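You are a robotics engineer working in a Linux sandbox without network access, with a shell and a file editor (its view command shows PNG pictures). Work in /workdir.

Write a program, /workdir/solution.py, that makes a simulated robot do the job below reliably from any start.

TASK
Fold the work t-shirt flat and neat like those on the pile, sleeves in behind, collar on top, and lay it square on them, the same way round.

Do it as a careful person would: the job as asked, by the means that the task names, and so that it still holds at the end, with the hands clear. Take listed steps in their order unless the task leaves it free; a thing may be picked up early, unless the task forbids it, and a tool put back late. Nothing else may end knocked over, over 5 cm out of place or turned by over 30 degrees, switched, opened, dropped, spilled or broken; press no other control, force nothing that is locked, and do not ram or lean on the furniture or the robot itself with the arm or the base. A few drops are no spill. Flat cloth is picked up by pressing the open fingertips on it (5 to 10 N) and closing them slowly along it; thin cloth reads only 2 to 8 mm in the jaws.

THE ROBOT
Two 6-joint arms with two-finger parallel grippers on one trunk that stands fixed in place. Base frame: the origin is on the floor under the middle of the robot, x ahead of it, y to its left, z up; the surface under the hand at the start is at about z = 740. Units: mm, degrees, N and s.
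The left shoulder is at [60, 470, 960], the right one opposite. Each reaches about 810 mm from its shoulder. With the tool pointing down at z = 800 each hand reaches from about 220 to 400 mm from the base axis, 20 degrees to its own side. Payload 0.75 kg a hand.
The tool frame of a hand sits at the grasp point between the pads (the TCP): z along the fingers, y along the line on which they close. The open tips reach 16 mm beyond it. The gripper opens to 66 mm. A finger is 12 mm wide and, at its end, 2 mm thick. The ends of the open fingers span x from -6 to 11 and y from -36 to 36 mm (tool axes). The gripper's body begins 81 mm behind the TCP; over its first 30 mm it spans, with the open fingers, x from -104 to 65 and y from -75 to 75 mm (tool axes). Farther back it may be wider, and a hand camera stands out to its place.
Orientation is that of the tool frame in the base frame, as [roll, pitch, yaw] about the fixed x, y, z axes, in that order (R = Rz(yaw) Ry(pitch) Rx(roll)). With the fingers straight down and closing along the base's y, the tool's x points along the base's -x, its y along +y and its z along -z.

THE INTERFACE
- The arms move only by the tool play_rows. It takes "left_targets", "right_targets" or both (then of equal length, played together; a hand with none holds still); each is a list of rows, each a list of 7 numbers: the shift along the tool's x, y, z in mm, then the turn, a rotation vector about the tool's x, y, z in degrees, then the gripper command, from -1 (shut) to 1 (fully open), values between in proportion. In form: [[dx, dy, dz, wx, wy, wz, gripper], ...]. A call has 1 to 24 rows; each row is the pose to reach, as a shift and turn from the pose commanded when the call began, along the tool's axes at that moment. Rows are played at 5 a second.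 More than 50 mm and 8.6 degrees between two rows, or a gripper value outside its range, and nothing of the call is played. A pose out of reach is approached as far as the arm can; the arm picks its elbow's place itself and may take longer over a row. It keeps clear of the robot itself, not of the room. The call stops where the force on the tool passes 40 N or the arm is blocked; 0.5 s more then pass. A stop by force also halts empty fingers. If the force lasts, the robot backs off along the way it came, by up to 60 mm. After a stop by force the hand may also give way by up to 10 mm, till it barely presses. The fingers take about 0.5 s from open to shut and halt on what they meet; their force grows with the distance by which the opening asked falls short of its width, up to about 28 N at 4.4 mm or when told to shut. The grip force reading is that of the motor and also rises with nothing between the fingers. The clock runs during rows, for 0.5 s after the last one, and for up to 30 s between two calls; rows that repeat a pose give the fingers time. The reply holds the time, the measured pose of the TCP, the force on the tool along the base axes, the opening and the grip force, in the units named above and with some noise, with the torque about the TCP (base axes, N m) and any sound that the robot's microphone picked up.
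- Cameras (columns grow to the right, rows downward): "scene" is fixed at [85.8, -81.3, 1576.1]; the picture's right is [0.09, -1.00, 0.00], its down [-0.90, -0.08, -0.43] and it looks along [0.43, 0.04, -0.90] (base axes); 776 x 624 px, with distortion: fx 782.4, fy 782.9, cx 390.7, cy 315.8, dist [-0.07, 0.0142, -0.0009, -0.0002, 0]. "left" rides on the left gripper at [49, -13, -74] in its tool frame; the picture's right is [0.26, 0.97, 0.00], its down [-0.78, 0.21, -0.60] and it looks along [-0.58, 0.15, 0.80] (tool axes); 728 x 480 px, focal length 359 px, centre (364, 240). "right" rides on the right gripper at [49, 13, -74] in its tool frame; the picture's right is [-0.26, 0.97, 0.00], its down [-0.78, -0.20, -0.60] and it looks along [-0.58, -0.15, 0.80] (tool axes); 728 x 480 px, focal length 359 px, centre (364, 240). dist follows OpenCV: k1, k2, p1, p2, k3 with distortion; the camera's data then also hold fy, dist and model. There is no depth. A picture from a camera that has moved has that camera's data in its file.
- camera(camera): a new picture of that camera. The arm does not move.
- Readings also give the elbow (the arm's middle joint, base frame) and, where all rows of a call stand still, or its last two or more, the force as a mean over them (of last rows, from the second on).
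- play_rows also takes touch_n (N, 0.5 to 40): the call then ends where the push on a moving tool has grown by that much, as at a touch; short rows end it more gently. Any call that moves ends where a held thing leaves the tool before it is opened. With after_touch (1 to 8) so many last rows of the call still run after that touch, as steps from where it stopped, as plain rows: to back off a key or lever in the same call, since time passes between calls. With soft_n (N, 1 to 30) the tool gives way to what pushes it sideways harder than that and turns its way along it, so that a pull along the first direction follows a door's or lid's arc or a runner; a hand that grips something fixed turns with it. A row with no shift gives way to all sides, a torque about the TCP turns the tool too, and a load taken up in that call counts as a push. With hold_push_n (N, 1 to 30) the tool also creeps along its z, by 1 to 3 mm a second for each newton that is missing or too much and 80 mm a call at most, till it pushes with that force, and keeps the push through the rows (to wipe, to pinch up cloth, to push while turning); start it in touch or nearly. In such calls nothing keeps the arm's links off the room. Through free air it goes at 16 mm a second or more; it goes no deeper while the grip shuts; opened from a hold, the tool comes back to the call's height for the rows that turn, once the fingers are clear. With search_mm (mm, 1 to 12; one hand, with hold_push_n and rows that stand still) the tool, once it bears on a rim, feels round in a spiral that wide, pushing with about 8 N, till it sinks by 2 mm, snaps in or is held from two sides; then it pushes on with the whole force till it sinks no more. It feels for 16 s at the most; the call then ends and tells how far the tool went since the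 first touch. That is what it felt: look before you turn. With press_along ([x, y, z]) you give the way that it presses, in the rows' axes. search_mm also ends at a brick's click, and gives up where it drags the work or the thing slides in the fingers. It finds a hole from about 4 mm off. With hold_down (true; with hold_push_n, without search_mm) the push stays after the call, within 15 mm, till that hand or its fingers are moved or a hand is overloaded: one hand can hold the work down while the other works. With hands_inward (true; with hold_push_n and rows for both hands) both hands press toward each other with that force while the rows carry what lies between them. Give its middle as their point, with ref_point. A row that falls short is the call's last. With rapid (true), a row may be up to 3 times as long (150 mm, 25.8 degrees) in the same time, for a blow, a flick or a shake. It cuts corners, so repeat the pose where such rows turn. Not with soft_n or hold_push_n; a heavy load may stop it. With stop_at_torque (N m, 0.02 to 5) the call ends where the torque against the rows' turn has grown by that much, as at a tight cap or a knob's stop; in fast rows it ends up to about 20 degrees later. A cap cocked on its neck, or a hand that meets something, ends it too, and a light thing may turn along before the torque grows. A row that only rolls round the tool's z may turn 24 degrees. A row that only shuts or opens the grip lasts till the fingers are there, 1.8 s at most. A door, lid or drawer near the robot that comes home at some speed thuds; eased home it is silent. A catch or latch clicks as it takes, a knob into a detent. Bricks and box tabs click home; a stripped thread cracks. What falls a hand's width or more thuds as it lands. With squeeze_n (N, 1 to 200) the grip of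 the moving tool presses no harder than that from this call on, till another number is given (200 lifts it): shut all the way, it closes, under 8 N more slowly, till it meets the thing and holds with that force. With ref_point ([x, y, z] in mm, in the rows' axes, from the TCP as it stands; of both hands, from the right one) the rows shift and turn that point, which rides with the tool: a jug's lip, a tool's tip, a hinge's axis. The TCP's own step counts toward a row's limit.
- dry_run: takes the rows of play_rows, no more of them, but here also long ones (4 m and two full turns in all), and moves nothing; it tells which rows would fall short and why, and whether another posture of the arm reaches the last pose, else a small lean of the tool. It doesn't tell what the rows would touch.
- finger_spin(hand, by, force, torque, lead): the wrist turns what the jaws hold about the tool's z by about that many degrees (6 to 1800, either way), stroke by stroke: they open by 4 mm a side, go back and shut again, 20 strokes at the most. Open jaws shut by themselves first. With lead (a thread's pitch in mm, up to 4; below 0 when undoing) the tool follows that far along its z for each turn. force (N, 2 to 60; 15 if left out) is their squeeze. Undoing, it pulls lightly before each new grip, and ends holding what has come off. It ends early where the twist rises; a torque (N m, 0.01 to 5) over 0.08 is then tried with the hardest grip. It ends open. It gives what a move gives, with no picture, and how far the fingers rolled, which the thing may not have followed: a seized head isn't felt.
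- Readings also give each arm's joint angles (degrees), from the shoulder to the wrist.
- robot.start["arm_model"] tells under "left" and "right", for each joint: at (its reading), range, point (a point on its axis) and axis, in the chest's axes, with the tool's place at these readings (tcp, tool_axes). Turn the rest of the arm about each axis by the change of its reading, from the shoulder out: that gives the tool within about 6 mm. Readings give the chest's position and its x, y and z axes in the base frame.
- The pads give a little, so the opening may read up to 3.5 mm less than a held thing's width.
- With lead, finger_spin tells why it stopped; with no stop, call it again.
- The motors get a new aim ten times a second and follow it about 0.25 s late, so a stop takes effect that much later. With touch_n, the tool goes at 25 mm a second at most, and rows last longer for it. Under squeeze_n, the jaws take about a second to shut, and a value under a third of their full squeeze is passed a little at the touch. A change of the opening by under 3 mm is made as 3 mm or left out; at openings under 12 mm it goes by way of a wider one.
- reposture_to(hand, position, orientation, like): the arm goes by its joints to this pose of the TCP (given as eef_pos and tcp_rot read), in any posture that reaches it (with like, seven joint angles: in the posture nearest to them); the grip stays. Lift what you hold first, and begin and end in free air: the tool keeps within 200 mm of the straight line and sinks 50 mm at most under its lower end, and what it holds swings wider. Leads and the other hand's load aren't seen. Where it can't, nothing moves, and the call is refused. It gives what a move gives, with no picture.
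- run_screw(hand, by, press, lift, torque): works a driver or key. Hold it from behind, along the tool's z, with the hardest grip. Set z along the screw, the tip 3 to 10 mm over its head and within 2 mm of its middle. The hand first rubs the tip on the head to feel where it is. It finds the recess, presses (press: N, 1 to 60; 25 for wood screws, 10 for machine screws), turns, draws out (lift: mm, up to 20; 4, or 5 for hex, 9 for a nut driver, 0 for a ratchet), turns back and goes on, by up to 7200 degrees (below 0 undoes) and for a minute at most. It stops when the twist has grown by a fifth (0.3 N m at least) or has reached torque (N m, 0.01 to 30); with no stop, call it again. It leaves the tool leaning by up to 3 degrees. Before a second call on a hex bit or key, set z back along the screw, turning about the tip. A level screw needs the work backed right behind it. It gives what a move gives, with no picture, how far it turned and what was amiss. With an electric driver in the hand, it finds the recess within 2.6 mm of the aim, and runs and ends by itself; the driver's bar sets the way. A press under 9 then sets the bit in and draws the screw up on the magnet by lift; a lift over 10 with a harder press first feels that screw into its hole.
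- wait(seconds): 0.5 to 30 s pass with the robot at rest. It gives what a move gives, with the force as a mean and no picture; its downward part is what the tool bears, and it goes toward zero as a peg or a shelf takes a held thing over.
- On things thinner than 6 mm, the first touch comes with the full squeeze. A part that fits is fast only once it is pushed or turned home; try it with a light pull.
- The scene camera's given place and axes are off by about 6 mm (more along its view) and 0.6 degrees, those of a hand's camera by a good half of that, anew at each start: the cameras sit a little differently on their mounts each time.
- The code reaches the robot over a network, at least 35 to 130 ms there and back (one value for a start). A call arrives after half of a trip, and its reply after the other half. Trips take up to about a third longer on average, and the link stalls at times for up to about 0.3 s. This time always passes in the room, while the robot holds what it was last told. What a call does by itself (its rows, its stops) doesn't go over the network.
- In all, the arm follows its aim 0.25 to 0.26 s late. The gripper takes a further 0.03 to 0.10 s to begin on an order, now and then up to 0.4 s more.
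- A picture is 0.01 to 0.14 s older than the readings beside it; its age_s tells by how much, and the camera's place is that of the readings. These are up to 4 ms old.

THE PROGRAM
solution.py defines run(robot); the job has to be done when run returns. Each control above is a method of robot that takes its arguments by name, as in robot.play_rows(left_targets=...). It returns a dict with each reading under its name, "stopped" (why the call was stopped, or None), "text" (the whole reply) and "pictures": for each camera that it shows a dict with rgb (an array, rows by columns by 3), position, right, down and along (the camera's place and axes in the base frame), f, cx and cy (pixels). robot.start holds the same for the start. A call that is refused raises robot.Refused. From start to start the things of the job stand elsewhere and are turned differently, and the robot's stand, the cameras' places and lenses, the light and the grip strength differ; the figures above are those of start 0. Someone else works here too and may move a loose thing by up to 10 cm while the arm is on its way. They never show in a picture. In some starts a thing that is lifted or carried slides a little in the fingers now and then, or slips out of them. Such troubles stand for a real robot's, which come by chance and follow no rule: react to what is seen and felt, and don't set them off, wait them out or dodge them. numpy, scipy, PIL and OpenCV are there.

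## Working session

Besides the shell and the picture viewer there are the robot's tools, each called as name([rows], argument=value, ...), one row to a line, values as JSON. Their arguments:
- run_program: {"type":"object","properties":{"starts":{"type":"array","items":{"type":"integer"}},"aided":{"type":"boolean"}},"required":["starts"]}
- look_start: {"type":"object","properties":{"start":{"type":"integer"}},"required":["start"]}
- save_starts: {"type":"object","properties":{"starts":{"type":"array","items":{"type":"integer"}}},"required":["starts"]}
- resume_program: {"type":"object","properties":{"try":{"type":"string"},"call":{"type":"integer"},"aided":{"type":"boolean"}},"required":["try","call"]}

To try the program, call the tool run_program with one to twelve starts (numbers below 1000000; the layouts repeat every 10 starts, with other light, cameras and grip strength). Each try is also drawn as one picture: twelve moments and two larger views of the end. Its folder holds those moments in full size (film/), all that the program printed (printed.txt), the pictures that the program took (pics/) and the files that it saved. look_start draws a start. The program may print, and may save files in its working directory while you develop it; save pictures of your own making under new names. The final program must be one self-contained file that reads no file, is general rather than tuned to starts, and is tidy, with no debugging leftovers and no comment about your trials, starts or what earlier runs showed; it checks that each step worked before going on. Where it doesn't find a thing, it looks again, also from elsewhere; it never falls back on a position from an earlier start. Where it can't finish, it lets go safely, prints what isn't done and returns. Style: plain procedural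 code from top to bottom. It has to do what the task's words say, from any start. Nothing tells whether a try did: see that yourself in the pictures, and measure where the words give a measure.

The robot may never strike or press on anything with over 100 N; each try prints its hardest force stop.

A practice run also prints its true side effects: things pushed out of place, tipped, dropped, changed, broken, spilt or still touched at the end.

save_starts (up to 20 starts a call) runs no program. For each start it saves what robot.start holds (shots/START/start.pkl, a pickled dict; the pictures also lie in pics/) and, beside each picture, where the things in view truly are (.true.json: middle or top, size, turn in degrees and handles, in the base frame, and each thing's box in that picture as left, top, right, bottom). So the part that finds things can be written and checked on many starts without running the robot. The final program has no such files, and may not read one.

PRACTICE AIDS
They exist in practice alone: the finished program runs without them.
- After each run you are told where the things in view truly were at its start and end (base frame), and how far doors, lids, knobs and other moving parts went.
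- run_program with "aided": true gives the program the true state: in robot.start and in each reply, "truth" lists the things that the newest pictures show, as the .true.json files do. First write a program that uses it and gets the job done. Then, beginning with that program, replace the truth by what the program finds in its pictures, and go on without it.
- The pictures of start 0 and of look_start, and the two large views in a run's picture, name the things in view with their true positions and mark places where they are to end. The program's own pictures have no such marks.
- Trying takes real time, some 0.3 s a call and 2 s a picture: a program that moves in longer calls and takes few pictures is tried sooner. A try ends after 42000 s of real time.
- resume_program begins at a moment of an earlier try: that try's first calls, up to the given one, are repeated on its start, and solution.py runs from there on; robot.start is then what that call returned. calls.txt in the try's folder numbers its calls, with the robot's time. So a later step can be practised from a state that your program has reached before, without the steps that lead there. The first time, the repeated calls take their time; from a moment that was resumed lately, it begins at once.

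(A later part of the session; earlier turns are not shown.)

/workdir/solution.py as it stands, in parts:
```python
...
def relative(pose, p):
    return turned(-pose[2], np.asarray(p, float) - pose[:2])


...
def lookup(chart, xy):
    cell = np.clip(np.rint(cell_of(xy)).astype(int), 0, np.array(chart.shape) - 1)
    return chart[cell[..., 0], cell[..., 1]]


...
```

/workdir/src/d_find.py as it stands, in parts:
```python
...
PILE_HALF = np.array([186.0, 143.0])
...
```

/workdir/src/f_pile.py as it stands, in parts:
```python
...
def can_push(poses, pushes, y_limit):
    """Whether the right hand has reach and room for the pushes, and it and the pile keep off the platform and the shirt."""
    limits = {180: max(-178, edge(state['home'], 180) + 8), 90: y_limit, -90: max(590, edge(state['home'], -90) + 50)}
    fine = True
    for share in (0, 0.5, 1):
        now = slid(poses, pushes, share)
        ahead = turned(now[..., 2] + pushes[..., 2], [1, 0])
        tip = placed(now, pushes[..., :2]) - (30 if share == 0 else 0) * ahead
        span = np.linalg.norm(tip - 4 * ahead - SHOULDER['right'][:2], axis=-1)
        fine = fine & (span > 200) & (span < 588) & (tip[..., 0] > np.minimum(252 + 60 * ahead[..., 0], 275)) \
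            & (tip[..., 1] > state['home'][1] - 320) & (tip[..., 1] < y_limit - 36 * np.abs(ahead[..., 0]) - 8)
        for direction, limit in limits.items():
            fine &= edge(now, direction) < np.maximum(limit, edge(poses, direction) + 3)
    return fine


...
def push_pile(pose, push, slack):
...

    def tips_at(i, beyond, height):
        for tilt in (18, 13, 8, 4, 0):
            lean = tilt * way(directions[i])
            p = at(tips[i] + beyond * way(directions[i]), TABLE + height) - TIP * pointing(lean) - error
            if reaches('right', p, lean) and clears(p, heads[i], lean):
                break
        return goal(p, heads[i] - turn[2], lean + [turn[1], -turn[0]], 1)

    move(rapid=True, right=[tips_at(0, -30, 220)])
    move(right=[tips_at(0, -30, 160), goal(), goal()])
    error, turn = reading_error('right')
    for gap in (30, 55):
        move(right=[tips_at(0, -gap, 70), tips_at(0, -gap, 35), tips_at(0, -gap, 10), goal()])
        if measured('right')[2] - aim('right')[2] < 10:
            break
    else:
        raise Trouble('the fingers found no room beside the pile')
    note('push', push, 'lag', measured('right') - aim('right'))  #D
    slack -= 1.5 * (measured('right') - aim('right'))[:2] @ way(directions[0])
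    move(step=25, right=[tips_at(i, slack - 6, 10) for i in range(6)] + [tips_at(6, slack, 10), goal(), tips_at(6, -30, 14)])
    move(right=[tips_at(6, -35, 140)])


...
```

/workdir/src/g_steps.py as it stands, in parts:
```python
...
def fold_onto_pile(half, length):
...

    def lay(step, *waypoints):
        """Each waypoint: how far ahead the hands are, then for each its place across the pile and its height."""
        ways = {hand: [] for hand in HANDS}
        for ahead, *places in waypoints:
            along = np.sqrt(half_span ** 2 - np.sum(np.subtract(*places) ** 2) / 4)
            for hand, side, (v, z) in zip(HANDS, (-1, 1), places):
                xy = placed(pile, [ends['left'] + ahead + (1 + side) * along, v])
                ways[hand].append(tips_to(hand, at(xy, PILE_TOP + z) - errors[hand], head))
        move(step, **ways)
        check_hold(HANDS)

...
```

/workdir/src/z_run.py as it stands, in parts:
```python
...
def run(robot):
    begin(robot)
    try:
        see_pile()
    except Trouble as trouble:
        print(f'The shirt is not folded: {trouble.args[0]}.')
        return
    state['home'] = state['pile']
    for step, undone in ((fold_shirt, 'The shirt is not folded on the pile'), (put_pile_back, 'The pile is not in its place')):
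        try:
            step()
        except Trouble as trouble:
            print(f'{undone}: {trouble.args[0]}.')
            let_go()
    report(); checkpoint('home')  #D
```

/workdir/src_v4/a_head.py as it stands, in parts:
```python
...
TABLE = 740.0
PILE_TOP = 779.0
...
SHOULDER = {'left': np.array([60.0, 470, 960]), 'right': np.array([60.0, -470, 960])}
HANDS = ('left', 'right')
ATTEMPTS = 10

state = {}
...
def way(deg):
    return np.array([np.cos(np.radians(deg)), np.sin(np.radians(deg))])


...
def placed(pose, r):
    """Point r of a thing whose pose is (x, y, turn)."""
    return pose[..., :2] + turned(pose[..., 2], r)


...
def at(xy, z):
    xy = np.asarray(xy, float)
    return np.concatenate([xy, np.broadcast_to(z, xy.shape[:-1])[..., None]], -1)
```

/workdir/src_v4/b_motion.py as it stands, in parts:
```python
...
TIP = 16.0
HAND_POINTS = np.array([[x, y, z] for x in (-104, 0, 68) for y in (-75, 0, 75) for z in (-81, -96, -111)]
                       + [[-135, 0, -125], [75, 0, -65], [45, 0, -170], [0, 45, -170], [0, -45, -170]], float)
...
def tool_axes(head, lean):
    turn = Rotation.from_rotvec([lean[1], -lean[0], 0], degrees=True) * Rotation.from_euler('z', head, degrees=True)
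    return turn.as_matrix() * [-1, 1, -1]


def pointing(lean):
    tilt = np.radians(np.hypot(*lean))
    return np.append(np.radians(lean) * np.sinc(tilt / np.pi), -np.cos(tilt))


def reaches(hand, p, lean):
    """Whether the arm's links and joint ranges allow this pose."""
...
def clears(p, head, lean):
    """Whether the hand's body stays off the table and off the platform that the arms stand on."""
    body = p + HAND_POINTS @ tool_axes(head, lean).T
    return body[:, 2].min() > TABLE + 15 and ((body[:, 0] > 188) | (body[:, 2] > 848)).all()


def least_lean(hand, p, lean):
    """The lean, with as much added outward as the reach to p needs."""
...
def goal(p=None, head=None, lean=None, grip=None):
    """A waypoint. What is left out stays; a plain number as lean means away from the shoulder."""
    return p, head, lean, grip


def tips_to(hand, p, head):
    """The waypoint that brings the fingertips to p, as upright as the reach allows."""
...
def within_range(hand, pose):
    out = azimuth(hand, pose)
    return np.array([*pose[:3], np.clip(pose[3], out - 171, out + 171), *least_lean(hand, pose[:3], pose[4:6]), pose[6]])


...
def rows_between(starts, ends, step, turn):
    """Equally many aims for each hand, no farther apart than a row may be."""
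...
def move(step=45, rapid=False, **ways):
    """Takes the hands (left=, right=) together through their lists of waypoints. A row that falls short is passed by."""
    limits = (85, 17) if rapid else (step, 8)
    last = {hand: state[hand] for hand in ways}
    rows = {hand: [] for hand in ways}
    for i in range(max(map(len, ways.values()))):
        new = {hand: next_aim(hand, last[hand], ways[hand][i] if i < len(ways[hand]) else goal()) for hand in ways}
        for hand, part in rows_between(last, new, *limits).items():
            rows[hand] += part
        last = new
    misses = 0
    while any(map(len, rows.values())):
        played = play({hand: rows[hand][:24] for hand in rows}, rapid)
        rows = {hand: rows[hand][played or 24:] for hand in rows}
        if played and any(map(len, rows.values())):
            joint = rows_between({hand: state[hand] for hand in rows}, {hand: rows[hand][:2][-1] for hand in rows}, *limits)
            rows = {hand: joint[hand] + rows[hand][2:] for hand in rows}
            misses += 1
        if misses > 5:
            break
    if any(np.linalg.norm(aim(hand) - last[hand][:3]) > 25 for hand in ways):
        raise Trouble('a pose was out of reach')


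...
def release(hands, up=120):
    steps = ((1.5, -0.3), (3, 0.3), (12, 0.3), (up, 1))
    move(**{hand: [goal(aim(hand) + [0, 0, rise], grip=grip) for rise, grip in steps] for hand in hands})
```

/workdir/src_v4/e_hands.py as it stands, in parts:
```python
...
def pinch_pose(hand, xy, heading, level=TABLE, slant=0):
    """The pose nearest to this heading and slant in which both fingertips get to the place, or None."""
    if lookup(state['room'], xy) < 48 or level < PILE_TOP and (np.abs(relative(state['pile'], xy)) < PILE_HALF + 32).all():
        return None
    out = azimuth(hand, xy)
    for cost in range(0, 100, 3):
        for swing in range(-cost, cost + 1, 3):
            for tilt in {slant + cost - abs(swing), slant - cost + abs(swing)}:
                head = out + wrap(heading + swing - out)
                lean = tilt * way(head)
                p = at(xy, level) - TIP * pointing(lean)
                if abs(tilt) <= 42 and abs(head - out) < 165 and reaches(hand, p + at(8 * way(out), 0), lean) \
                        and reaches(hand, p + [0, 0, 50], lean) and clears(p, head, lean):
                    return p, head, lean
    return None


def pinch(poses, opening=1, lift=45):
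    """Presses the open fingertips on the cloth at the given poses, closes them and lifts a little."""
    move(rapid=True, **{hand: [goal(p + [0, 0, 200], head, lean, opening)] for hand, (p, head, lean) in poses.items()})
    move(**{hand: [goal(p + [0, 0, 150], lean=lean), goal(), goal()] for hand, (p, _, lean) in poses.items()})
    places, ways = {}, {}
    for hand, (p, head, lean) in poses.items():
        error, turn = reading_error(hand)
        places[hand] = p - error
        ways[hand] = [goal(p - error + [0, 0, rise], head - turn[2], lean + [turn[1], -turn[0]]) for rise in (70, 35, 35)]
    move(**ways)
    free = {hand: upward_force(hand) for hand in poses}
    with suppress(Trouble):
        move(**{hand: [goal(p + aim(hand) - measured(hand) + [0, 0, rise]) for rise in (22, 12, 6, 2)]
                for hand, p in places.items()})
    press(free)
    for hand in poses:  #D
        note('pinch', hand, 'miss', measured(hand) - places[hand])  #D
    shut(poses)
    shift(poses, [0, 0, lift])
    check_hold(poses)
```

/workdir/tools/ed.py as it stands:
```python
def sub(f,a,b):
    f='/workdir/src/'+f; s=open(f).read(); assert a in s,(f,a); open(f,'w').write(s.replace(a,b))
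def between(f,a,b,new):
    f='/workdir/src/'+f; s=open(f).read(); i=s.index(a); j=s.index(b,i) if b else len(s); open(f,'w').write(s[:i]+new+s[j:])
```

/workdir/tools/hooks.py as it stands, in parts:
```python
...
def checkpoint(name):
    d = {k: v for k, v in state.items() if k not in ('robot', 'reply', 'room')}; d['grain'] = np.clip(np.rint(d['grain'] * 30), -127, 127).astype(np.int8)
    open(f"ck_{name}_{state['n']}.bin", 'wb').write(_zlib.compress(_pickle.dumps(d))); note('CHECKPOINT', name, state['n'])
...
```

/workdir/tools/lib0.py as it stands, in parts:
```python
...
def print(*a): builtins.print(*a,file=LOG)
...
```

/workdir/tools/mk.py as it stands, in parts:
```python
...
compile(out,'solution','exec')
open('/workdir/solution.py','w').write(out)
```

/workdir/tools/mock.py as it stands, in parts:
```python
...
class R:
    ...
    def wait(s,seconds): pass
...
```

```bash
cd /workdir && cp -r src src_v5 && cat > /tmp/e.py <<'E'
exec(open('/workdir/tools/ed.py').read())
between('g_steps.py',"    globals().get('TRIALS', id)(lay)  #D\n","    release(HANDS)\n\n\ndef pat_down",'''    globals().get('TRIALS', id)(lay)  #D
    lay(45, (9, 170, 150, 490))
    checkpoint('hang')  #D
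    state['robot'].wait(seconds=1)
    state['n'] += 1  #D
    lay(25, (9, 150, 125, 440), (9, 50, 15, 335), (9, -137, -180, 325), (9, -132, -168, 290), (9, -113, -139, 263))
    lay(30, (8, -89, -111, 236), (5, 3, -12, 135), (2, 102, 94, 32), (2, 129, 120, 14))
''')
E
cat tools/ed.py; cat src/c_vision.py src/d_find.py
```

```text
def sub(f,a,b):
    f='/workdir/src/'+f; s=open(f).read(); assert a in s,(f,a); open(f,'w').write(s.replace(a,b))
def between(f,a,b,new):
    f='/workdir/src/'+f; s=open(f).read(); i=s.index(a); j=s.index(b,i) if b else len(s); open(f,'w').write(s[:i]+new+s[j:])

# ---------------------------------------------------------------- pictures and the map of the table

CELL = 2.0
MAP_CORNER = np.array([1000.0, 900.0])
MAP_XY = MAP_CORNER - CELL * np.moveaxis(np.mgrid[0:450, 0:900], 0, -1)


def cell_of(xy):
    return (MAP_CORNER - np.asarray(xy, float)) / CELL


def disc(radius):
    return cv2.getStructuringElement(cv2.MORPH_ELLIPSE, (2 * radius + 1, 2 * radius + 1))


def lookup(chart, xy):
    cell = np.clip(np.rint(cell_of(xy)).astype(int), 0, np.array(chart.shape) - 1)
    return chart[cell[..., 0], cell[..., 1]]


def project(view, points):
    d = (points - view['position']) @ view['axes'].T
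    x, y = np.moveaxis(d[..., :2] / np.maximum(d[..., 2:], 1), -1, 0)
    k1, k2, p1, p2, k3 = view['dist']
    r2 = np.minimum(x * x + y * y, 3)
    s = 1 + r2 * (k1 + r2 * (k2 + r2 * k3))
    bent = np.stack([x * s + 2 * p1 * x * y + p2 * (r2 + 2 * x * x),
                     y * s + 2 * p2 * x * y + p1 * (r2 + 2 * y * y)], -1)
    return bent * view['focal'] + view['centre']


def sample(view, image, xy, z):
    """The values of one of a view's images at the points xy of the level z."""
    uv = np.clip(project(view, at(xy, z)), -9, 9999).astype(np.float32)
    return cv2.remap(image, uv[..., 0], uv[..., 1], cv2.INTER_LINEAR)


def corrected(view, change):
    """The view with its camera turned by change[:3] and shifted by change[3:]."""
    turn = Rotation.from_rotvec(change[:3], degrees=True).as_matrix()
    return {**view, 'axes': view['axes'] @ turn.T, 'position': view['position'] + change[3:]}


def read_picture(picture):
    """Camera data, and each pixel's kind: 1 cloth, -1 table, 0 anything else."""
    view = {'position': np.array(picture['position'], float),
            'axes': np.array([picture[k] for k in ('right', 'down', 'along')], float),
            'focal': np.array([picture['f'], picture.get('fy', picture['f'])]),
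            'centre': np.array([picture['cx'], picture['cy']]),
            'dist': np.zeros(5) if picture.get('dist') is None else picture['dist']}
    colour = np.log(cv2.GaussianBlur(np.asarray(picture['rgb'], np.float32), (0, 0), 1.0) + 8)
    top = sample(view, colour, MAP_XY[110:380:3, 150:750:3], TABLE).reshape(-1, 3)
    top = top[top.min(1) > 0]
    colour -= np.median(top[top.sum(1) >= np.percentile(top.sum(1), 75)], 0)
    blue, green = colour[..., 2] - colour[..., 0], colour[..., 1] - colour[..., 0]
    light = colour.mean(2)
    table = (np.abs(blue) < 0.11) & (np.abs(green) < 0.08) & (light > -0.6)
    cloth = cv2.morphologyEx((cv2.GaussianBlur(blue, (0, 0), 1.0) > 0.38).astype(np.uint8), cv2.MORPH_OPEN, disc(2))
    cloth = cv2.dilate(cloth, disc(2)) & (light < -0.45)
    kind = np.where(cloth, 1, np.where((blue < 0.16) & (light > -0.75), -1, 0)).astype(np.float32)
    other = ((green < -0.4) & (blue < 0.2)).astype(np.float32)
    return {**view, 'grey': light, 'table': table, 'kind': kind, 'other': other}


def table_texture(view):
    """The grain of the bare table as seen from above, and where it shows."""
    bare = cv2.morphologyEx(view['table'].astype(np.uint8), cv2.MORPH_CLOSE, np.ones((5, 5)))
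    bare = cv2.erode(bare, np.ones((7, 7))).astype(np.float32)
    shown = (sample(view, bare, MAP_XY, TABLE) > 0.99).astype(np.float32)

    def mean(image, size):
        return cv2.GaussianBlur(image * shown, (0, 0), size) / (cv2.GaussianBlur(shown, (0, 0), size) + 1e-3)

    grey = sample(view, view['grey'], MAP_XY, TABLE)
    grain = (mean(grey, 0.8) - mean(grey, 4)) * shown
    return grain / (np.sqrt(mean(grain ** 2, 6)) + 0.004), shown


def match_texture(view, reference, reach, half=14):
    """Pixels of the view and the points of the table that they show."""
    grain, shown = table_texture(view)
    padded = np.pad(reference, reach + half)
    pairs = []
    for r in range(half, grain.shape[0] - half, half):
        for c in range(half, grain.shape[1] - half, half):
            patch = np.s_[r - half:r + half, c - half:c + half]
            if shown[patch].mean() < 0.8 or reference[r, c] == 0:
                continue
            size = 2 * (reach + half)
            score = cv2.matchTemplate(padded[r:r + size, c:c + size], grain[patch], cv2.TM_CCORR)
            i, j = np.unravel_index(score[1:-1, 1:-1].argmax(), (2 * reach - 1,) * 2)
            peak = np.maximum(score[i:i + 3, j:j + 3] - 0.6 * score[i + 1, j + 1], 0)
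            if score[i + 1, j + 1] > 0.22 * 4 * half ** 2:
                shift = np.array([i + peak.sum(1) @ [0, 1, 2] / peak.sum(), j + peak.sum(0) @ [0, 1, 2] / peak.sum()])
                pairs.append([MAP_XY[r, c], MAP_XY[r, c] - CELL * (shift - reach)])
    pairs = np.reshape(pairs, (-1, 2, 2))
    return project(view, at(pairs[:, 0], TABLE)), at(pairs[:, 1], TABLE)


def register(view, reference, change):
    """The change of a hand camera's pose that lays its picture on the reference, from a first guess; or None."""
    for reach, scale in ((40, 2), (8, 1)):
        pixels, points = match_texture(corrected(view, change), reference, reach)
        if len(points) < 12:
            return None

        def misfit(x):
            return np.r_[(project(corrected(view, x), points) - pixels).ravel(), x[:3] / 8, x[3:] / 12]

        for loss, size in (('soft_l1', 5), ('cauchy', scale)):
            change = least_squares(misfit, change, loss=loss, f_scale=size).x
    good = np.linalg.norm(project(corrected(view, change), points) - pixels, axis=1) < 2.5
    return change if good.sum() >= max(15, len(good) / 2) else None


def take_view(camera):
    """A new picture, or None where a hand's picture cannot be laid on the table's grain."""
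    reply = state['robot'].camera(camera=camera)
    trace_picture(camera, reply)  #D
    view = read_picture(reply['pictures'][camera])
    if camera != 'scene':
        guesses = [state['change'][camera]] + [np.array([0, 0, yaw, 0, 0, 0.0]) for yaw in (0, 5, -5)]
        found = next((c for c in (register(view, state['grain'], g) for g in guesses) if c is not None), None)
        if found is None:
            return None
        state['change'][camera] = found
        view = corrected(view, found)
    state['grain'] = np.where(state['grain'] == 0, table_texture(view)[0], state['grain'])
    return view


def chart_of(views, *levels):
    """The kinds on the map, from the first view that knows; cloth only where it shows at all the levels."""
    chart = np.zeros(MAP_XY.shape[:2], np.float32)
    for view in views:
        kind = np.min([sample(view, view['kind'], MAP_XY, z) for z in levels], axis=0)
        doubt = cv2.dilate(cv2.erode((np.abs(chart) < 0.5).astype(np.uint8), disc(2)), disc(3))
        chart = np.where((doubt > 0) & (np.abs(kind) > np.abs(chart)), kind, chart)
    return chart



def room_chart(views):
    """How far each cell of the map is from the rim of any other thing on the table."""
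    other = np.max([sample(view, view['other'], MAP_XY, TABLE + 60) for view in views], axis=0) > 0.5
    other = cv2.morphologyEx(other.astype(np.uint8), cv2.MORPH_OPEN, disc(4))
    return cv2.distanceTransform(1 - other, cv2.DIST_L2, 5) * CELL

# ---------------------------------------------------------------- finding the pile and the shirt

# Outline of a folded shirt, its collar toward +x.
PILE_OUTLINE = np.array([[-171, -135], [142, -137], [175, -72], [163, -30], [163, 30], [175, 72], [142, 137],
                         [-171, 135], [-177, 0]], float)
PILE_HALF = np.array([186.0, 143.0])

# The cross fold lies this far from the hem.
LOWER_HALF = 318.0


def outline_points(polygon, gap=12):
    """Points along an anticlockwise polygon, and the outward normals there."""
    points, normals = [], []
    for a, b in zip(polygon, np.roll(polygon, -1, axis=0)):
        length = np.linalg.norm(b - a)
        count = max(1, round(length / gap))
        points += [a + (b - a) * (i + 0.5) / count for i in range(count)]
        normals += [turned(-90, b - a) / length] * count
    return np.array(points), np.array(normals)


def pose_grid(centre, spans, steps):
    ranges = [c + np.arange(-span, span + step / 2, step) for c, span, step in zip(centre, spans, steps)]
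    return np.stack(np.meshgrid(*ranges), -1).reshape(-1, 3)


def fit_pile(views, outline, top, near):
    """The pose of the pile, as (x, y, direction of the collar), and the share of its outline that shows."""
    chart = chart_of(views[::-1], TABLE + 6, top)

    def scores(poses, margin, gap):
        points, normals = outline_points(outline, gap)
        smooth = cv2.GaussianBlur(chart, (0, 0), margin / CELL / 2)
        parts = [(lookup(smooth, placed(some[:, None], points - margin * normals))
                  - lookup(smooth, placed(some[:, None], points + margin * normals))).mean(1) / 2
                 for some in np.array_split(poses, len(poses) // 4000 + 1)]
        return np.concatenate(parts)

    poses = pose_grid((480, -250, 0), (260, 450, 90), (14, 14, 6)) if near is None else \
        pose_grid(near, (130, 130, 36), (10, 10, 4))
    pose = poses[scores(poses, 18, 40).argmax()]
    best = []
    for pose in [pose] + ([pose + [0, 0, 180]] if near is None else []):
        for margin, size in ((10, 4), (5, 1.5)):
            poses = pose_grid(pose, (5 * size, 5 * size, 1.5 * size), (size, size, 0.3 * size))
            score = scores(poses, margin, 12)
            pose = poses[score.argmax()]
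        best.append((score.max(), np.array([*pose[:2], wrap(pose[2])])))
    score, pose = max(best, key=lambda pair: pair[0])
    return pose, score


def shirt_mask(views, pile):
    """The map cells of the largest piece of cloth beside the pile."""
    chart = chart_of(views, TABLE + 5)
    hidden = np.zeros(chart.shape, np.uint8)
    outline = placed(pile, [[180, 142], [-180, 142], [-180, -142], [180, -142]])
    for view in views:
        eye = view['position']
        shadow = eye[:2] + (outline - eye[:2]) * (eye[2] - TABLE) / (eye[2] - PILE_TOP)
        hull = cv2.convexHull(cell_of(np.r_[outline, shadow])[:, ::-1].astype(np.int32))
        cv2.fillConvexPoly(hidden, hull, 1)
    cloth = (chart > 0.3) & (cv2.dilate(hidden, disc(5)) == 0) & (MAP_XY[..., 0] > 150) & (MAP_XY[..., 0] < 820)
    cloth = cv2.morphologyEx(cloth.astype(np.uint8), cv2.MORPH_OPEN, disc(2))
    cloth = cv2.morphologyEx(cloth, cv2.MORPH_CLOSE, disc(3))
    contours = cv2.findContours(cloth, cv2.RETR_EXTERNAL, cv2.CHAIN_APPROX_NONE)[0]
    largest = max(contours, key=cv2.contourArea, default=None)
    if largest is None or cv2.contourArea(largest) * CELL ** 2 < 10000:
        raise Trouble('the shirt was not seen')
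    return cv2.drawContours(np.zeros_like(cloth), [largest], 0, 1, -1)


def border_of(mask):
    """The border of a mask as points, anticlockwise."""
    contour = max(cv2.findContours(mask, cv2.RETR_EXTERNAL, cv2.CHAIN_APPROX_NONE)[0], key=len)[:, 0]
    points = MAP_XY[contour[:, 1], contour[:, 0]]
    return points if cv2.contourArea(points.astype(np.float32), True) > 0 else points[::-1]


def place_at(mask, tip):
    """Where to pinch an end of the cloth, and the direction from that end into the cloth."""
    inside = MAP_XY[mask > 0]
    inward = bearing(inside[np.linalg.norm(inside - tip, axis=1) < 45].mean(0) - tip)
    return np.maximum(tip + 22 * way(inward), [252, -np.inf]), inward


def tips_of(mask, toward):
    """The ends that stick out, best first. Ends that lie toward the given vector count more."""
    border = border_of(mask)
    body = cv2.morphologyEx(mask, cv2.MORPH_OPEN, disc(17))
    jutting = np.minimum(lookup(cv2.distanceTransform(1 - body, cv2.DIST_L2, 5), border) * CELL, 60)
    score = np.linalg.norm(border - MAP_XY[mask > 0].mean(0), axis=1) + jutting + border @ toward
    tips = []
    while len(tips) < 6 and score.max() > -np.inf:
        tips.append(border[score.argmax()])
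        score[np.linalg.norm(border - tips[-1], axis=1) < 90] = -np.inf
    return tips


def corners_of(mask, radius, sharpness):
    """The border, and the indices on it of corners where cloth fills less than this share of a disc."""
    border, kernel = border_of(mask), disc(round(radius / CELL))
    filled = lookup(cv2.filter2D(mask.astype(np.float32), -1, kernel / kernel.sum()), border)
    least = np.min([np.roll(filled, i) for i in range(-8, 9)], axis=0)
    return border, np.flatnonzero((filled == least) & (filled < sharpness))


def seam_chart(view, level):
    """Thin dark lines in the cloth, as complex numbers whose angle is twice that of the line's normal."""
    cloth = cv2.erode((sample(view, view['kind'], MAP_XY, level) > 0.5).astype(np.uint8), disc(3))
    grey = sample(view, view['grey'], MAP_XY, level)
    xx, xy, yy = (gaussian_filter(grey, 1.3, order=order) for order in ((2, 0), (1, 1), (0, 2)))
    across = xx - yy + 2j * xy
    dark = np.maximum(xx + yy + np.abs(across), 0)
    noise = np.median(dark[cloth > 0]) if cloth.any() else 1
    return gaussian_filter(np.tanh((dark / (3 * noise + 1e-6)) ** 2) * cloth * np.exp(1j * np.angle(across)), 1.3)


def collar_scores(seams, poses):
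    """How well the two lines of the collar's front band show. A pose is the middle between the collar's peaks and
    the direction of the head."""
    t = np.radians(np.linspace(-78, 78, 25))
    best = -1
    for depth in (39, 46, 53, 60, 67, 74, 81):
        arcs = [np.stack([-(depth + band) * np.cos(t) ** 1.1, (73 + band) * np.sin(t)], -1) for band in (0, 20)]
        normals = np.angle(np.concatenate([np.gradient(arc, axis=0) @ [1j, -1] for arc in arcs]))
        found = lookup(seams, placed(poses[:, None], np.concatenate(arcs)))
        best = np.maximum(best, (found * np.exp(-2j * (normals + np.radians(poses[:, 2:])))).real.mean(1))
    return best


def find_collar(views, mask, heading):
    """The pose of the collar, whose peaks must lie on the shirt's border and point about this way, front up."""
    border, corners = corners_of(mask, 20, 0.47)
    poses = np.reshape([[*(border[a] + border[b]) / 2, bearing(border[b] - border[a]) - 90]
                        for a in corners for b in corners
                        if 125 < np.linalg.norm(border[b] - border[a]) < 175 and (b - a) % len(border) < 130], (-1, 3))
    poses = poses[(np.abs(wrap(poses[:, 2] - heading)) < 15) & (lookup(mask, placed(poses, [-6, 0])) == 0)]
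    if not len(poses):
        raise Trouble('the collar does not lie free', 'spread', 'spread', 'afresh')
    near = (poses[:, None] + pose_grid((0, 0, 0), (8, 8, 6), (4, 4, 3))).reshape(-1, 3)
    scores = np.max([collar_scores(seam_chart(view, TABLE + 5), near).reshape(len(poses), -1)
                     for view in views], (0, 2))
    note('collar', poses[scores.argmax()], scores.max())  #D
    if scores.max() < 0.2:
        raise Trouble('the front of the collar does not show', 'spread', 'other end')
    return poses[scores.argmax()]


def find_far_edge(border):
    """The pose of the cloth's far edge and the indices of its left and right end. None unless it is long and straight."""
    left, right = (np.argmax(border @ way(angle)) for angle in (40, -45))
    points = np.roll(border, -right, axis=0)[:(left - right) % len(border)][25:-25]
    if len(points) < 110:
        return None
    slope, offset = np.polyfit(points[:, 1], points[:, 0], 1)
    line = np.array([offset, 0, -np.degrees(np.arctan(slope))])
    return (line, left, right) if abs(line[2]) < 20 and np.abs(relative(line, points)[:, 0]).max() < 22 else None


def find_waist(mask):
    """For each hand the place on its side where the cross fold belongs, and the direction from there along the fold.
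    None unless the lower half of the shirt lies flat, its hem away from the robot, and the sleeves are out of the way."""
    border = border_of(mask)
    hem = find_far_edge(border)
    if not hem:
        return None
    line, left, right = hem
    ends = []
    for corner, side in ((left, 1), (right, -1)):
        down, across = relative(line, border[(corner + side * np.arange(300)) % len(border)]).T
        flank = np.s_[np.argmax(down < -50):np.argmax(down < -260)]
        if len(down[flank]) < 60:
            return None
        fit = np.polyfit(down[flank], across[flank], 1)
        bulge = side * (across - np.polyval(fit, down))
        sleeve = next(iter(-down[(bulge > 16) & (down < -260)]), np.inf)
        ends.append([-LOWER_HALF, np.polyval(fit, -LOWER_HALF) - 18 * side])
        note('waist', line, placed(line, ends[-1]), 'flaw', np.abs(bulge[flank]).max(), 'clear', sleeve - LOWER_HALF)  #D
        if np.abs(bulge[flank]).max() > 22 or sleeve < LOWER_HALF + 30:
            return None
    if not 408 < ends[0][1] - ends[1][1] < 470:
        return None
    return {hand: (placed(line, end), line[2] - 90 * side) for hand, end, side in zip(HANDS, ends, (1, -1))}


def fold_edge(border):
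    edge = find_far_edge(border)
    if not edge:
        raise Trouble('the shirt is not folded straight across', 'spread', 'afresh')
    return edge[0]


def find_fold(mask):
    """For each hand a place near its end of the cross fold, and the direction from there along the fold."""
    border = border_of(mask)
    line = fold_edge(border)
    along = relative(line, border)
    along = along[along[:, 0] > -25, 1]
    return {'left': (placed(line, [-18, along.max() - 18]), line[2] - 90),
            'right': (placed(line, [-18, along.min() + 18]), line[2] + 90)}


def measure_half(views, mask):
    """The pose of the shirt folded in half (middle of the fold, direction of the collar) and its length."""
    line = fold_edge(border_of(mask))
    collar = find_collar(views, mask, line[2] + 180)
    back, middle = relative(line, collar[:2])
    skew = wrap(collar[2] - line[2] - 180)
    note('half', collar, 'length', -back, 'skew', skew)  #D
    if not 347 < -back < 392 or abs(skew) > 7:
        raise Trouble('the cross fold is not where it belongs', 'spread', 'spread', 'afresh')
    return np.array([*placed(line, [0, middle]), line[2] + 180]), -back


def covered_mask(views, pile):
    """The map cells of the pile with the shirt on it."""
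    charts = np.array([chart_of([view], SHIRT_TOP) for view in views])
    cloth = ((charts.max(0) > 0.3) & (charts.min(0) > -0.3)).astype(np.uint8)
    cloth = cv2.morphologyEx(cv2.morphologyEx(cloth, cv2.MORPH_CLOSE, disc(2)), cv2.MORPH_OPEN, disc(2))
    pieces = cv2.connectedComponents(cloth)[1]
    piece = lookup(pieces, placed(pile, PILE_OUTLINE / 2)).max()
    if not piece:
        raise Trouble('the shirt was not seen on the pile')
    return (pieces == piece).astype(np.uint8)


def overhangs(mask, pile):
    """For both ends of each side: how far cloth stands out beyond the bare pile."""
    points, normals = outline_points(PILE_OUTLINE, 6)
    found = []
    for side in (0, 90, 180, 270):
        rays = points[:, None] + np.arange(1, 80)[:, None] * way(side)
        beyond = lookup(mask, placed(pile, rays)).sum(1)
        for end in (1, -1):
            part = (normals @ way(side) > 0.7) & (end * points @ way(side + 90) > 40)
            found.append(np.percentile(beyond[part], 85))
    return found


def collar_on_pile(views, pile):
    poses = pose_grid((170, 0, 0), (32, 28, 9), (4, 4, 3))
    poses = at(placed(pile, poses[:, :2]), pile[2] + poses[:, 2])
    score = max(collar_scores(seam_chart(view, PILE_TOP + 6), poses).max() for view in views)
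    note('collar on pile', score)  #D
    return score > 0.2
```

```bash
cd /workdir && cat >> /tmp/e.py <<'E'
between('g_steps.py',"    def lay(step, *waypoints):","        move(step, **ways)",'''    def lay(step, *waypoints):
        """Each waypoint: how far ahead the hands are, the place of each across the pile, and their height."""
        ways = {hand: [] for hand in HANDS}
        for ahead, *places, z in waypoints:
            along = np.sqrt(4 * half_span ** 2 - (places[0] - places[1]) ** 2)
            for hand, u, v in zip(HANDS, (0, along), places):
                xy = placed(pile, [ends['left'] + ahead + u, v])
                ways[hand].append(tips_to(hand, at(xy, PILE_TOP + z) - errors[hand], head))
''')
sub('g_steps.py',"    globals().get('TRIALS', id)(lay)  #D\n","")
between('f_pile.py',"    def tips_at(i, beyond, height):","    move(rapid=True, right=[tips_at(0, -30, 220)])",'''    def tips_at(i, beyond, height):
        ahead = way(directions[i])
        for tilt in (18, 13, 8, 4, 0):
            lean = tilt * ahead
            p = at(tips[i] + beyond * ahead, TABLE + height) - TIP * pointing(lean) - error
            if reaches('right', p, lean) and clears(p - [15, 0, 0], heads[i], lean):
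                break
        return goal(p, heads[i] - turn[2], lean + [turn[1], -turn[0]], 1)

''')
sub('a_head.py','ATTEMPTS = 10','ATTEMPTS = 8')
E
python3 /tmp/e.py && cat > /tmp/t.py <<'E'
exec(open('/workdir/tools/dev.py').read())
for p,h,l in (([308,-444,769],36,[17,4]),([318,-419,767],36,[17,4]),([285,-443,766],32,[2,-5])):
    body=np.array(p)+HAND_POINTS@tool_axes(h,np.array(l,float)).T
    i=np.argsort(body[:,0])[:4]; print(body[i].round()); w=np.array(p)-200*pointing(np.array(l,float))-SHOULDER['right']; print('wrist',w,np.linalg.norm(w))
E
python3 /tmp/t.py; cat exp.py; cat tools/t_mock.py | head -30
```

```text
[[ 181. -430.  847.]
 [ 185. -429.  833.]
 [ 189. -428.  819.]
 [ 223. -491.  856.]]
wrist [189.6  12.3  -0.2] 189.96909779351347
[[ 191. -405.  845.]
 [ 195. -404.  831.]
 [ 199. -403.  817.]
 [ 233. -466.  854.]]
wrist [199.6  37.3  -2.2] 203.0325878370975
[[ 184. -406.  871.]
 [ 184. -407.  856.]
 [ 185. -409.  841.]
 [ 219. -477.  832.]]
wrist [218.   44.4   5.1] 222.56824746709347
ATTEMPTS = 3
_run = run
def run(robot):
    try:
        _run(robot)
    except Exception:
        note(_tb.format_exc())
exec(open('/workdir/tools/mock.py').read().split("G['run'](R())")[0])
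r=R(); G['begin'](r); S=G['state']; G['see_pile'](); S['home']=S['pile']; G['see_shirt'](); S['pile']=np.array([442,-306,-56.]);  G['take_view']=lambda c:None;G['report']=lambda:None
H=G['HANDS']; G['look'](H)
XY=G['MAP_XY']; mask=((XY[...,0]>230)&(XY[...,0]<690)&(abs(XY[...,1]-125)<225)).astype(np.uint8)
G['pinch']({'left':G['pinch_pose']('left',np.array([400,550.]),-45),'right':G['pinch_pose']('right',np.array([340,-50.]),80)})
G['stretch_out'](True,0);G['look'](['left'])
for p in ([680,280.],[640,80.]):
    G['pinch']({'left':G['pinch_pose']('left',np.array(p),-45)}); G['stretch_out'](True,0);G['look'](['left'])
G['pinch']({'left':G['pinch_pose']('left',np.array([252,380.]),-45)}); G['stretch_out'](False,30);G['let_go']()
G['fold_across'](G['find_waist'](mask))
G['look'](H)
G['fold_onto_pile'](np.array([600,200,180.]),378)
G['look'](H);G['pat_down']()
print(open('/tmp/log.txt').read())
```

```bash
cd /workdir && python3 - <<'E'
exec(open('/workdir/tools/ed.py').read())
sub('f_pile.py','for tilt in (18, 13, 8, 4, 0):','for tilt in (18, 13, 8, 4, 0, -4, -8):')
sub('z_run.py',"""    for step, undone in ((fold_shirt, 'The shirt is not folded on the pile'), (put_pile_back, 'The pile is not in its place')):
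""","""    for step, undone in ((fold_shirt, 'The shirt is not folded on the pile'),
                         (put_pile_back, 'The pile is not in its place')):
""")
sub('c_vision.py',"    return chart\n\n\n\ndef room","    return chart\n\n\ndef room")
E
python3 tools/mk.py dev && python3 tools/t_mock.py 050_start49 | tail -42 | cut -c1-150; python3 tools/mk.py final; python3 -m pyflakes solution.py; awk 'length>120{print FILENAME": "FNR": "length}' solution.py; grep -n -E "note\(|checkpoint|report\(|trace_|state\['n'\]" solution.py; python3 - <<'E'
import re
s=open('/workdir/solution.py').read()
for m in re.finditer(r'\n{4,}|[^\n]\n\n?(?=# -----)',s): print(repr(s[m.start()-20:m.end()+90]))
E
```

```text
 #100 t155.7 r [320  58 757 -10  21  -4] err [0 0 0] F [0 0 0] w 66.0 20
 #101 t156.4 l [575  59 747 -13  26  -6] err [0 0 9] F [0 0 0] w 66.0 20
 #101 t156.4 r [320  58 748 -10  21  -4] err [0 0 8] F [0 0 0] w 66.0 20
 #102 t157.1 l [575  59 738 -13  26  -6] err [ 0  0 18] F [0 0 0] w 66.0 20
 #102 t157.1 r [320  58 739 -10  21  -4] err [ 0  0 17] F [0 0 0] w 66.0 20
 #103 t157.8 l [575  59 729 -13  26  -6] err [ 0  0 27] F [0 0 0] w 66.0 20
 #103 t157.8 r [320  58 730 -10  21  -4] err [ 0  0 26] F [0 0 0] w 66.0 20
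pinch left miss [ 0.  -0.   1.7]
pinch right miss [0.  0.  1.1]
 #104 t160.1 l [576  58 729 -13  26  -6] err [ 0  0 27] F [0 0 0] w 6 20
 #104 t160.1 r [322  58 730 -10  21  -4] err [ 0  0 26] F [0 0 0] w 6 20
 #105 t160.8 l [576  58 747 -13  26  -6] err [0 0 9] F [0 0 0] w 6 20
 #105 t160.8 r [322  58 748 -10  21  -4] err [0 0 8] F [0 0 0] w 6 20
widths 6 6 {'left': (array([574.9,  58.6, 754.3]), np.float64(-13.0), array([26.3, -6.1])), 'right': (array([320.4,  58. , 754.9]), np.float64(-10.0),
 #106 t161.7 l [576  58 807 -13  26  -6] err [0 0 0] F [0 0 0] w 6 20
 #106 t161.7 r [322  58 808 -10  21  -4] err [0 0 0] F [0 0 0] w 6 20
 #107 t166.6 l [ 500   82 1280   80   51  -30] err [0 0 0] F [0 0 0] w 6 20
 #107 t166.6 r [ 500 -182 1280   80   47   13] err [0 0 0] F [0 0 0] w 6 20
 #108 t168.5 l [ 482  -63 1272  114   50  -63] err [0 0 0] F [0 0 0] w 6 20
 #108 t168.5 r [ 610 -309 1278  114   53   15] err [0 0 0] F [0 0 0] w 6 20
CHECKPOINT hang 108
 #110 t173.2 l [ 254 -222 1051   97   15  -52] err [0 0 0] F [0 0 0] w 6 20
 #110 t173.2 r [ 383 -466 1058  114    0    0] err [0 0 0] F [0 0 0] w 6 20
 #111 t176.5 l [450 -87 808 114  14 -20] err [0 0 0] F [0 0 0] w 6 20
 #111 t176.5 r [ 594 -317  809  114    0    0] err [0 0 0] F [0 0 0] w 6 20
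 #112 t178.2 l [450 -87 928 114  18 -25] err [0 0 0] F [0 0 0] w 66.0 20
 #112 t178.2 r [ 594 -317  929  114    0    0] err [0 0 0] F [0 0 0] w 66.0 20
 #113 t182.5 l [ 380  260 1320  135   33  -22] err [0 0 0] F [0 0 0] w 66.0 20
 #113 t182.5 r [ 400 -420 1330 -160   38    6] err [0 0 0] F [0 0 0] w 66.0 20
 #114 t187.0 r [ 279 -235  884  -56    0    0] err [0 0 0] F [0 0 0] w 52.8 20
PAT -150 -95 None
 #115 t189.7 r [ 437 -129  884  -56    0    0] err [0 0 0] F [0 0 0] w 52.8 20
PAT -150 95 None
 #116 t193.8 r [ 467 -132  884   34    0    0] err [0 0 0] F [0 0 0] w 52.8 20
PAT -130 118 None
 #117 t196.5 r [ 580 -310  884   34    0    0] err [0 0 0] F [0 0 0] w 52.8 20
PAT 80 112 None
 #118 t199.4 r [ 324 -337  884   34    0    0] err [0 0 0] F [0 0 0] w 52.8 20
PAT -40 -115 None
 #119 t201.5 r [ 274 -268  884   34    0    0] err [0 0 0] F [0 0 0] w 52.8 20
PAT -125 -118 None

solution.py: 148: 121
solution.py: 213: 121
solution.py: 227: 124
solution.py: 586: 122
solution.py: 598: 122
solution.py: 710: 123
solution.py: 733: 122
solution.py: 770: 124
solution.py: 844: 125
'v2.DIST_L2, 5) * CELL\n\n# ---------------------------------------------------------------- finding the pile and th'
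python3.13: No module named pyflakes
```

```bash
cd /workdir && python3 - <<'E'
exec(open('/workdir/tools/ed.py').read())
sub('d_find.py','\n# ---------------------------------------------------------------- finding','\n\n# ---------------------------------------------------------------- finding')
sub('b_motion.py',"""    return np.array([*pose[:3], np.clip(pose[3], out - 171, out + 171), *least_lean(hand, pose[:3], pose[4:6]), pose[6]])""",
"""    head = np.clip(pose[3], out - 171, out + 171)
    return np.array([*pose[:3], head, *least_lean(hand, pose[:3], pose[4:6]), pose[6]])""")
sub('b_motion.py','''"""Takes the hands (left=, right=) together through their lists of waypoints. A row that falls short is passed by."""''','''"""Takes the hands (left=, right=) together through their waypoints. A row that falls short is passed by."""''')
sub('b_motion.py',"""            joint = rows_between({hand: state[hand] for hand in rows}, {hand: rows[hand][:2][-1] for hand in rows}, *limits)
""","""            onward = {hand: rows[hand][:2][-1] for hand in rows}
            joint = rows_between({hand: state[hand] for hand in rows}, onward, *limits)
""")
sub('d_find.py','''"""The pose of the cloth's far edge and the indices of its left and right end. None unless it is long and straight."""''','''"""The pose of the cloth's far edge and the indices of its two ends. None unless it is long and straight."""''')
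sub('d_find.py','''    None unless the lower half of the shirt lies flat, its hem away from the robot, and the sleeves are out of the way."""''','''    None unless the lower half of the shirt lies flat, its hem away from the robot and no sleeve in the way."""''')
sub('e_hands.py',"""    if lookup(state['room'], xy) < 48 or level < PILE_TOP and (np.abs(relative(state['pile'], xy)) < PILE_HALF + 32).all():
""","""    beside_pile = level < PILE_TOP and (np.abs(relative(state['pile'], xy)) < PILE_HALF + 32).all()
    if beside_pile or lookup(state['room'], xy) < 48:
""")
sub('e_hands.py',"""        ways[hand] = [goal(p - error + [0, 0, rise], head - turn[2], lean + [turn[1], -turn[0]]) for rise in (70, 35, 35)]
""","""        ways[hand] = [goal(places[hand] + [0, 0, rise], head - turn[2], lean + [turn[1], -turn[0]])
                      for rise in (70, 35, 35)]
""")
sub('f_pile.py','''"""Whether the right hand has reach and room for the pushes, and it and the pile keep off the platform and the shirt."""''','''"""Whether the right hand has the reach for the pushes, and it and the pile keep off the platform and the shirt."""''')
sub('f_pile.py',"""    move(step=25, right=[tips_at(i, slack - 6, 10) for i in range(6)] + [tips_at(6, slack, 10), goal(), tips_at(6, -30, 14)])
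""","""    along = [tips_at(i, slack - 6, 10) for i in range(6)]
    move(step=25, right=[*along, tips_at(6, slack, 10), goal(), tips_at(6, -30, 14)])
""")
E
python3 tools/mk.py dev && python3 tools/t_mock.py 050_start49 | tail -2 | cut -c1-150; python3 tools/mk.py final; awk 'length>120{print FILENAME": "FNR": "length}' solution.py; wc -l solution.py; cat tools/mock.py
```

```text
PAT -125 -118 None

1216 solution.py
# mock.py run : plays solution.py against the pictures of a run, to catch plain errors
import sys,glob,json,os,cv2,numpy as np
from scipy.spatial.transform import Rotation as Rot
os.chdir('/tmp'); G={}; exec(compile(open('/workdir/solution.py').read(),'solution','exec'),G)
run=sys.argv[1]; F={c:[f for f in sorted(glob.glob(f'/workdir/keep/{run}/pics/*_{c}.png')) if '/000_' not in f] for c in ('scene','left','right')}
class R:
    class Refused(Exception): pass
    def __init__(s):
        s.P={'left':np.array([285.,47,1069]),'right':np.array([309.,-172,1081])}; s.A={h:np.diag([-1.,1,-1]) for h in s.P}; s.g={h:1 for h in s.P}; s.t=0; s.start=s.rep()
    def rep(s):
        r={'time':s.t,'stopped':None,'text':''}
        for h in s.P:
            p=s.P[h].copy(); p[2]=max(p[2],756); r.update({h+'_eef_pos':p,h+'_tcp_rot':Rot.from_matrix(s.A[h]).as_euler('xyz',degrees=True),h+'_grip_width':max(6,33*(s.g[h]+1)),h+'_gripper_force':20,h+'_ft_force':[0,0,0]})
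        return r
    def play_rows(s,rapid=False,**k):
        for h in s.P:
            T=k.get(h+'_targets')
            if T:
                T=np.array(T); assert len(T)<=24; m=3 if rapid else 1
                assert np.linalg.norm(np.diff(np.r_[[[0,0,0]],T[:,:3]],axis=0),axis=1).max()<=50*m and np.abs(T[:,6]).max()<=1
                s.P[h]=s.P[h]+s.A[h]@T[-1,:3]; s.A[h]=s.A[h]@Rot.from_rotvec(T[-1,3:6],degrees=True).as_matrix(); s.g[h]=T[-1,6]; n=len(T)
        s.t+=n*.2+.5; return s.rep()
    def wait(s,seconds): pass
    def camera(s,camera):
        f=F[camera][0]; c=json.load(open(f[:-4]+'.json')); c['rgb']=cv2.imread(f)[...,::-1].copy(); return {**s.rep(),'pictures':{camera:c}}
G['reading_error']=lambda h:(np.zeros(3),np.zeros(3))
G['run'](R()); print(open('/tmp/log.txt').read())
```

```bash
cd /workdir && cat > tools/lint.py <<'E'
import ast,builtins,symtable,re
s=open('/workdir/solution.py').read(); top=symtable.symtable(s,'s','exec')
G={x.get_name() for x in top.get_symbols() if x.is_assigned() or x.is_imported() or x.is_namespace()}
def walk(t):
    for x in t.get_symbols():
        if x.is_global() and x.is_referenced() and x.get_name() not in G and not hasattr(builtins,x.get_name()): print('undefined',x.get_name(),t.get_name())
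    for c in t.get_children(): walk(c)
walk(top)
for g in G:
    if len(re.findall(r'\b'+g+r'\b',s))<2: print('unused',g)
for f in ast.walk(ast.parse(s)):
    if isinstance(f,ast.FunctionDef):
        st={n.id for n in ast.walk(f) if isinstance(n,ast.Name) and isinstance(n.ctx,ast.Store)}|{a.arg for a in f.args.args}|{h.name for h in ast.walk(f) if isinstance(h,ast.ExceptHandler) and h.name}
        ld={n.id for n in ast.walk(f) if isinstance(n,ast.Name) and isinstance(n.ctx,ast.Load)}
        if st-ld-{'_'}: print('unused local',f.name,st-ld-{'_'})
E
python3 tools/lint.py
```

```text
unused run
unused local slide_pile {'trouble'}
unused local start_afresh {'trouble'}
```

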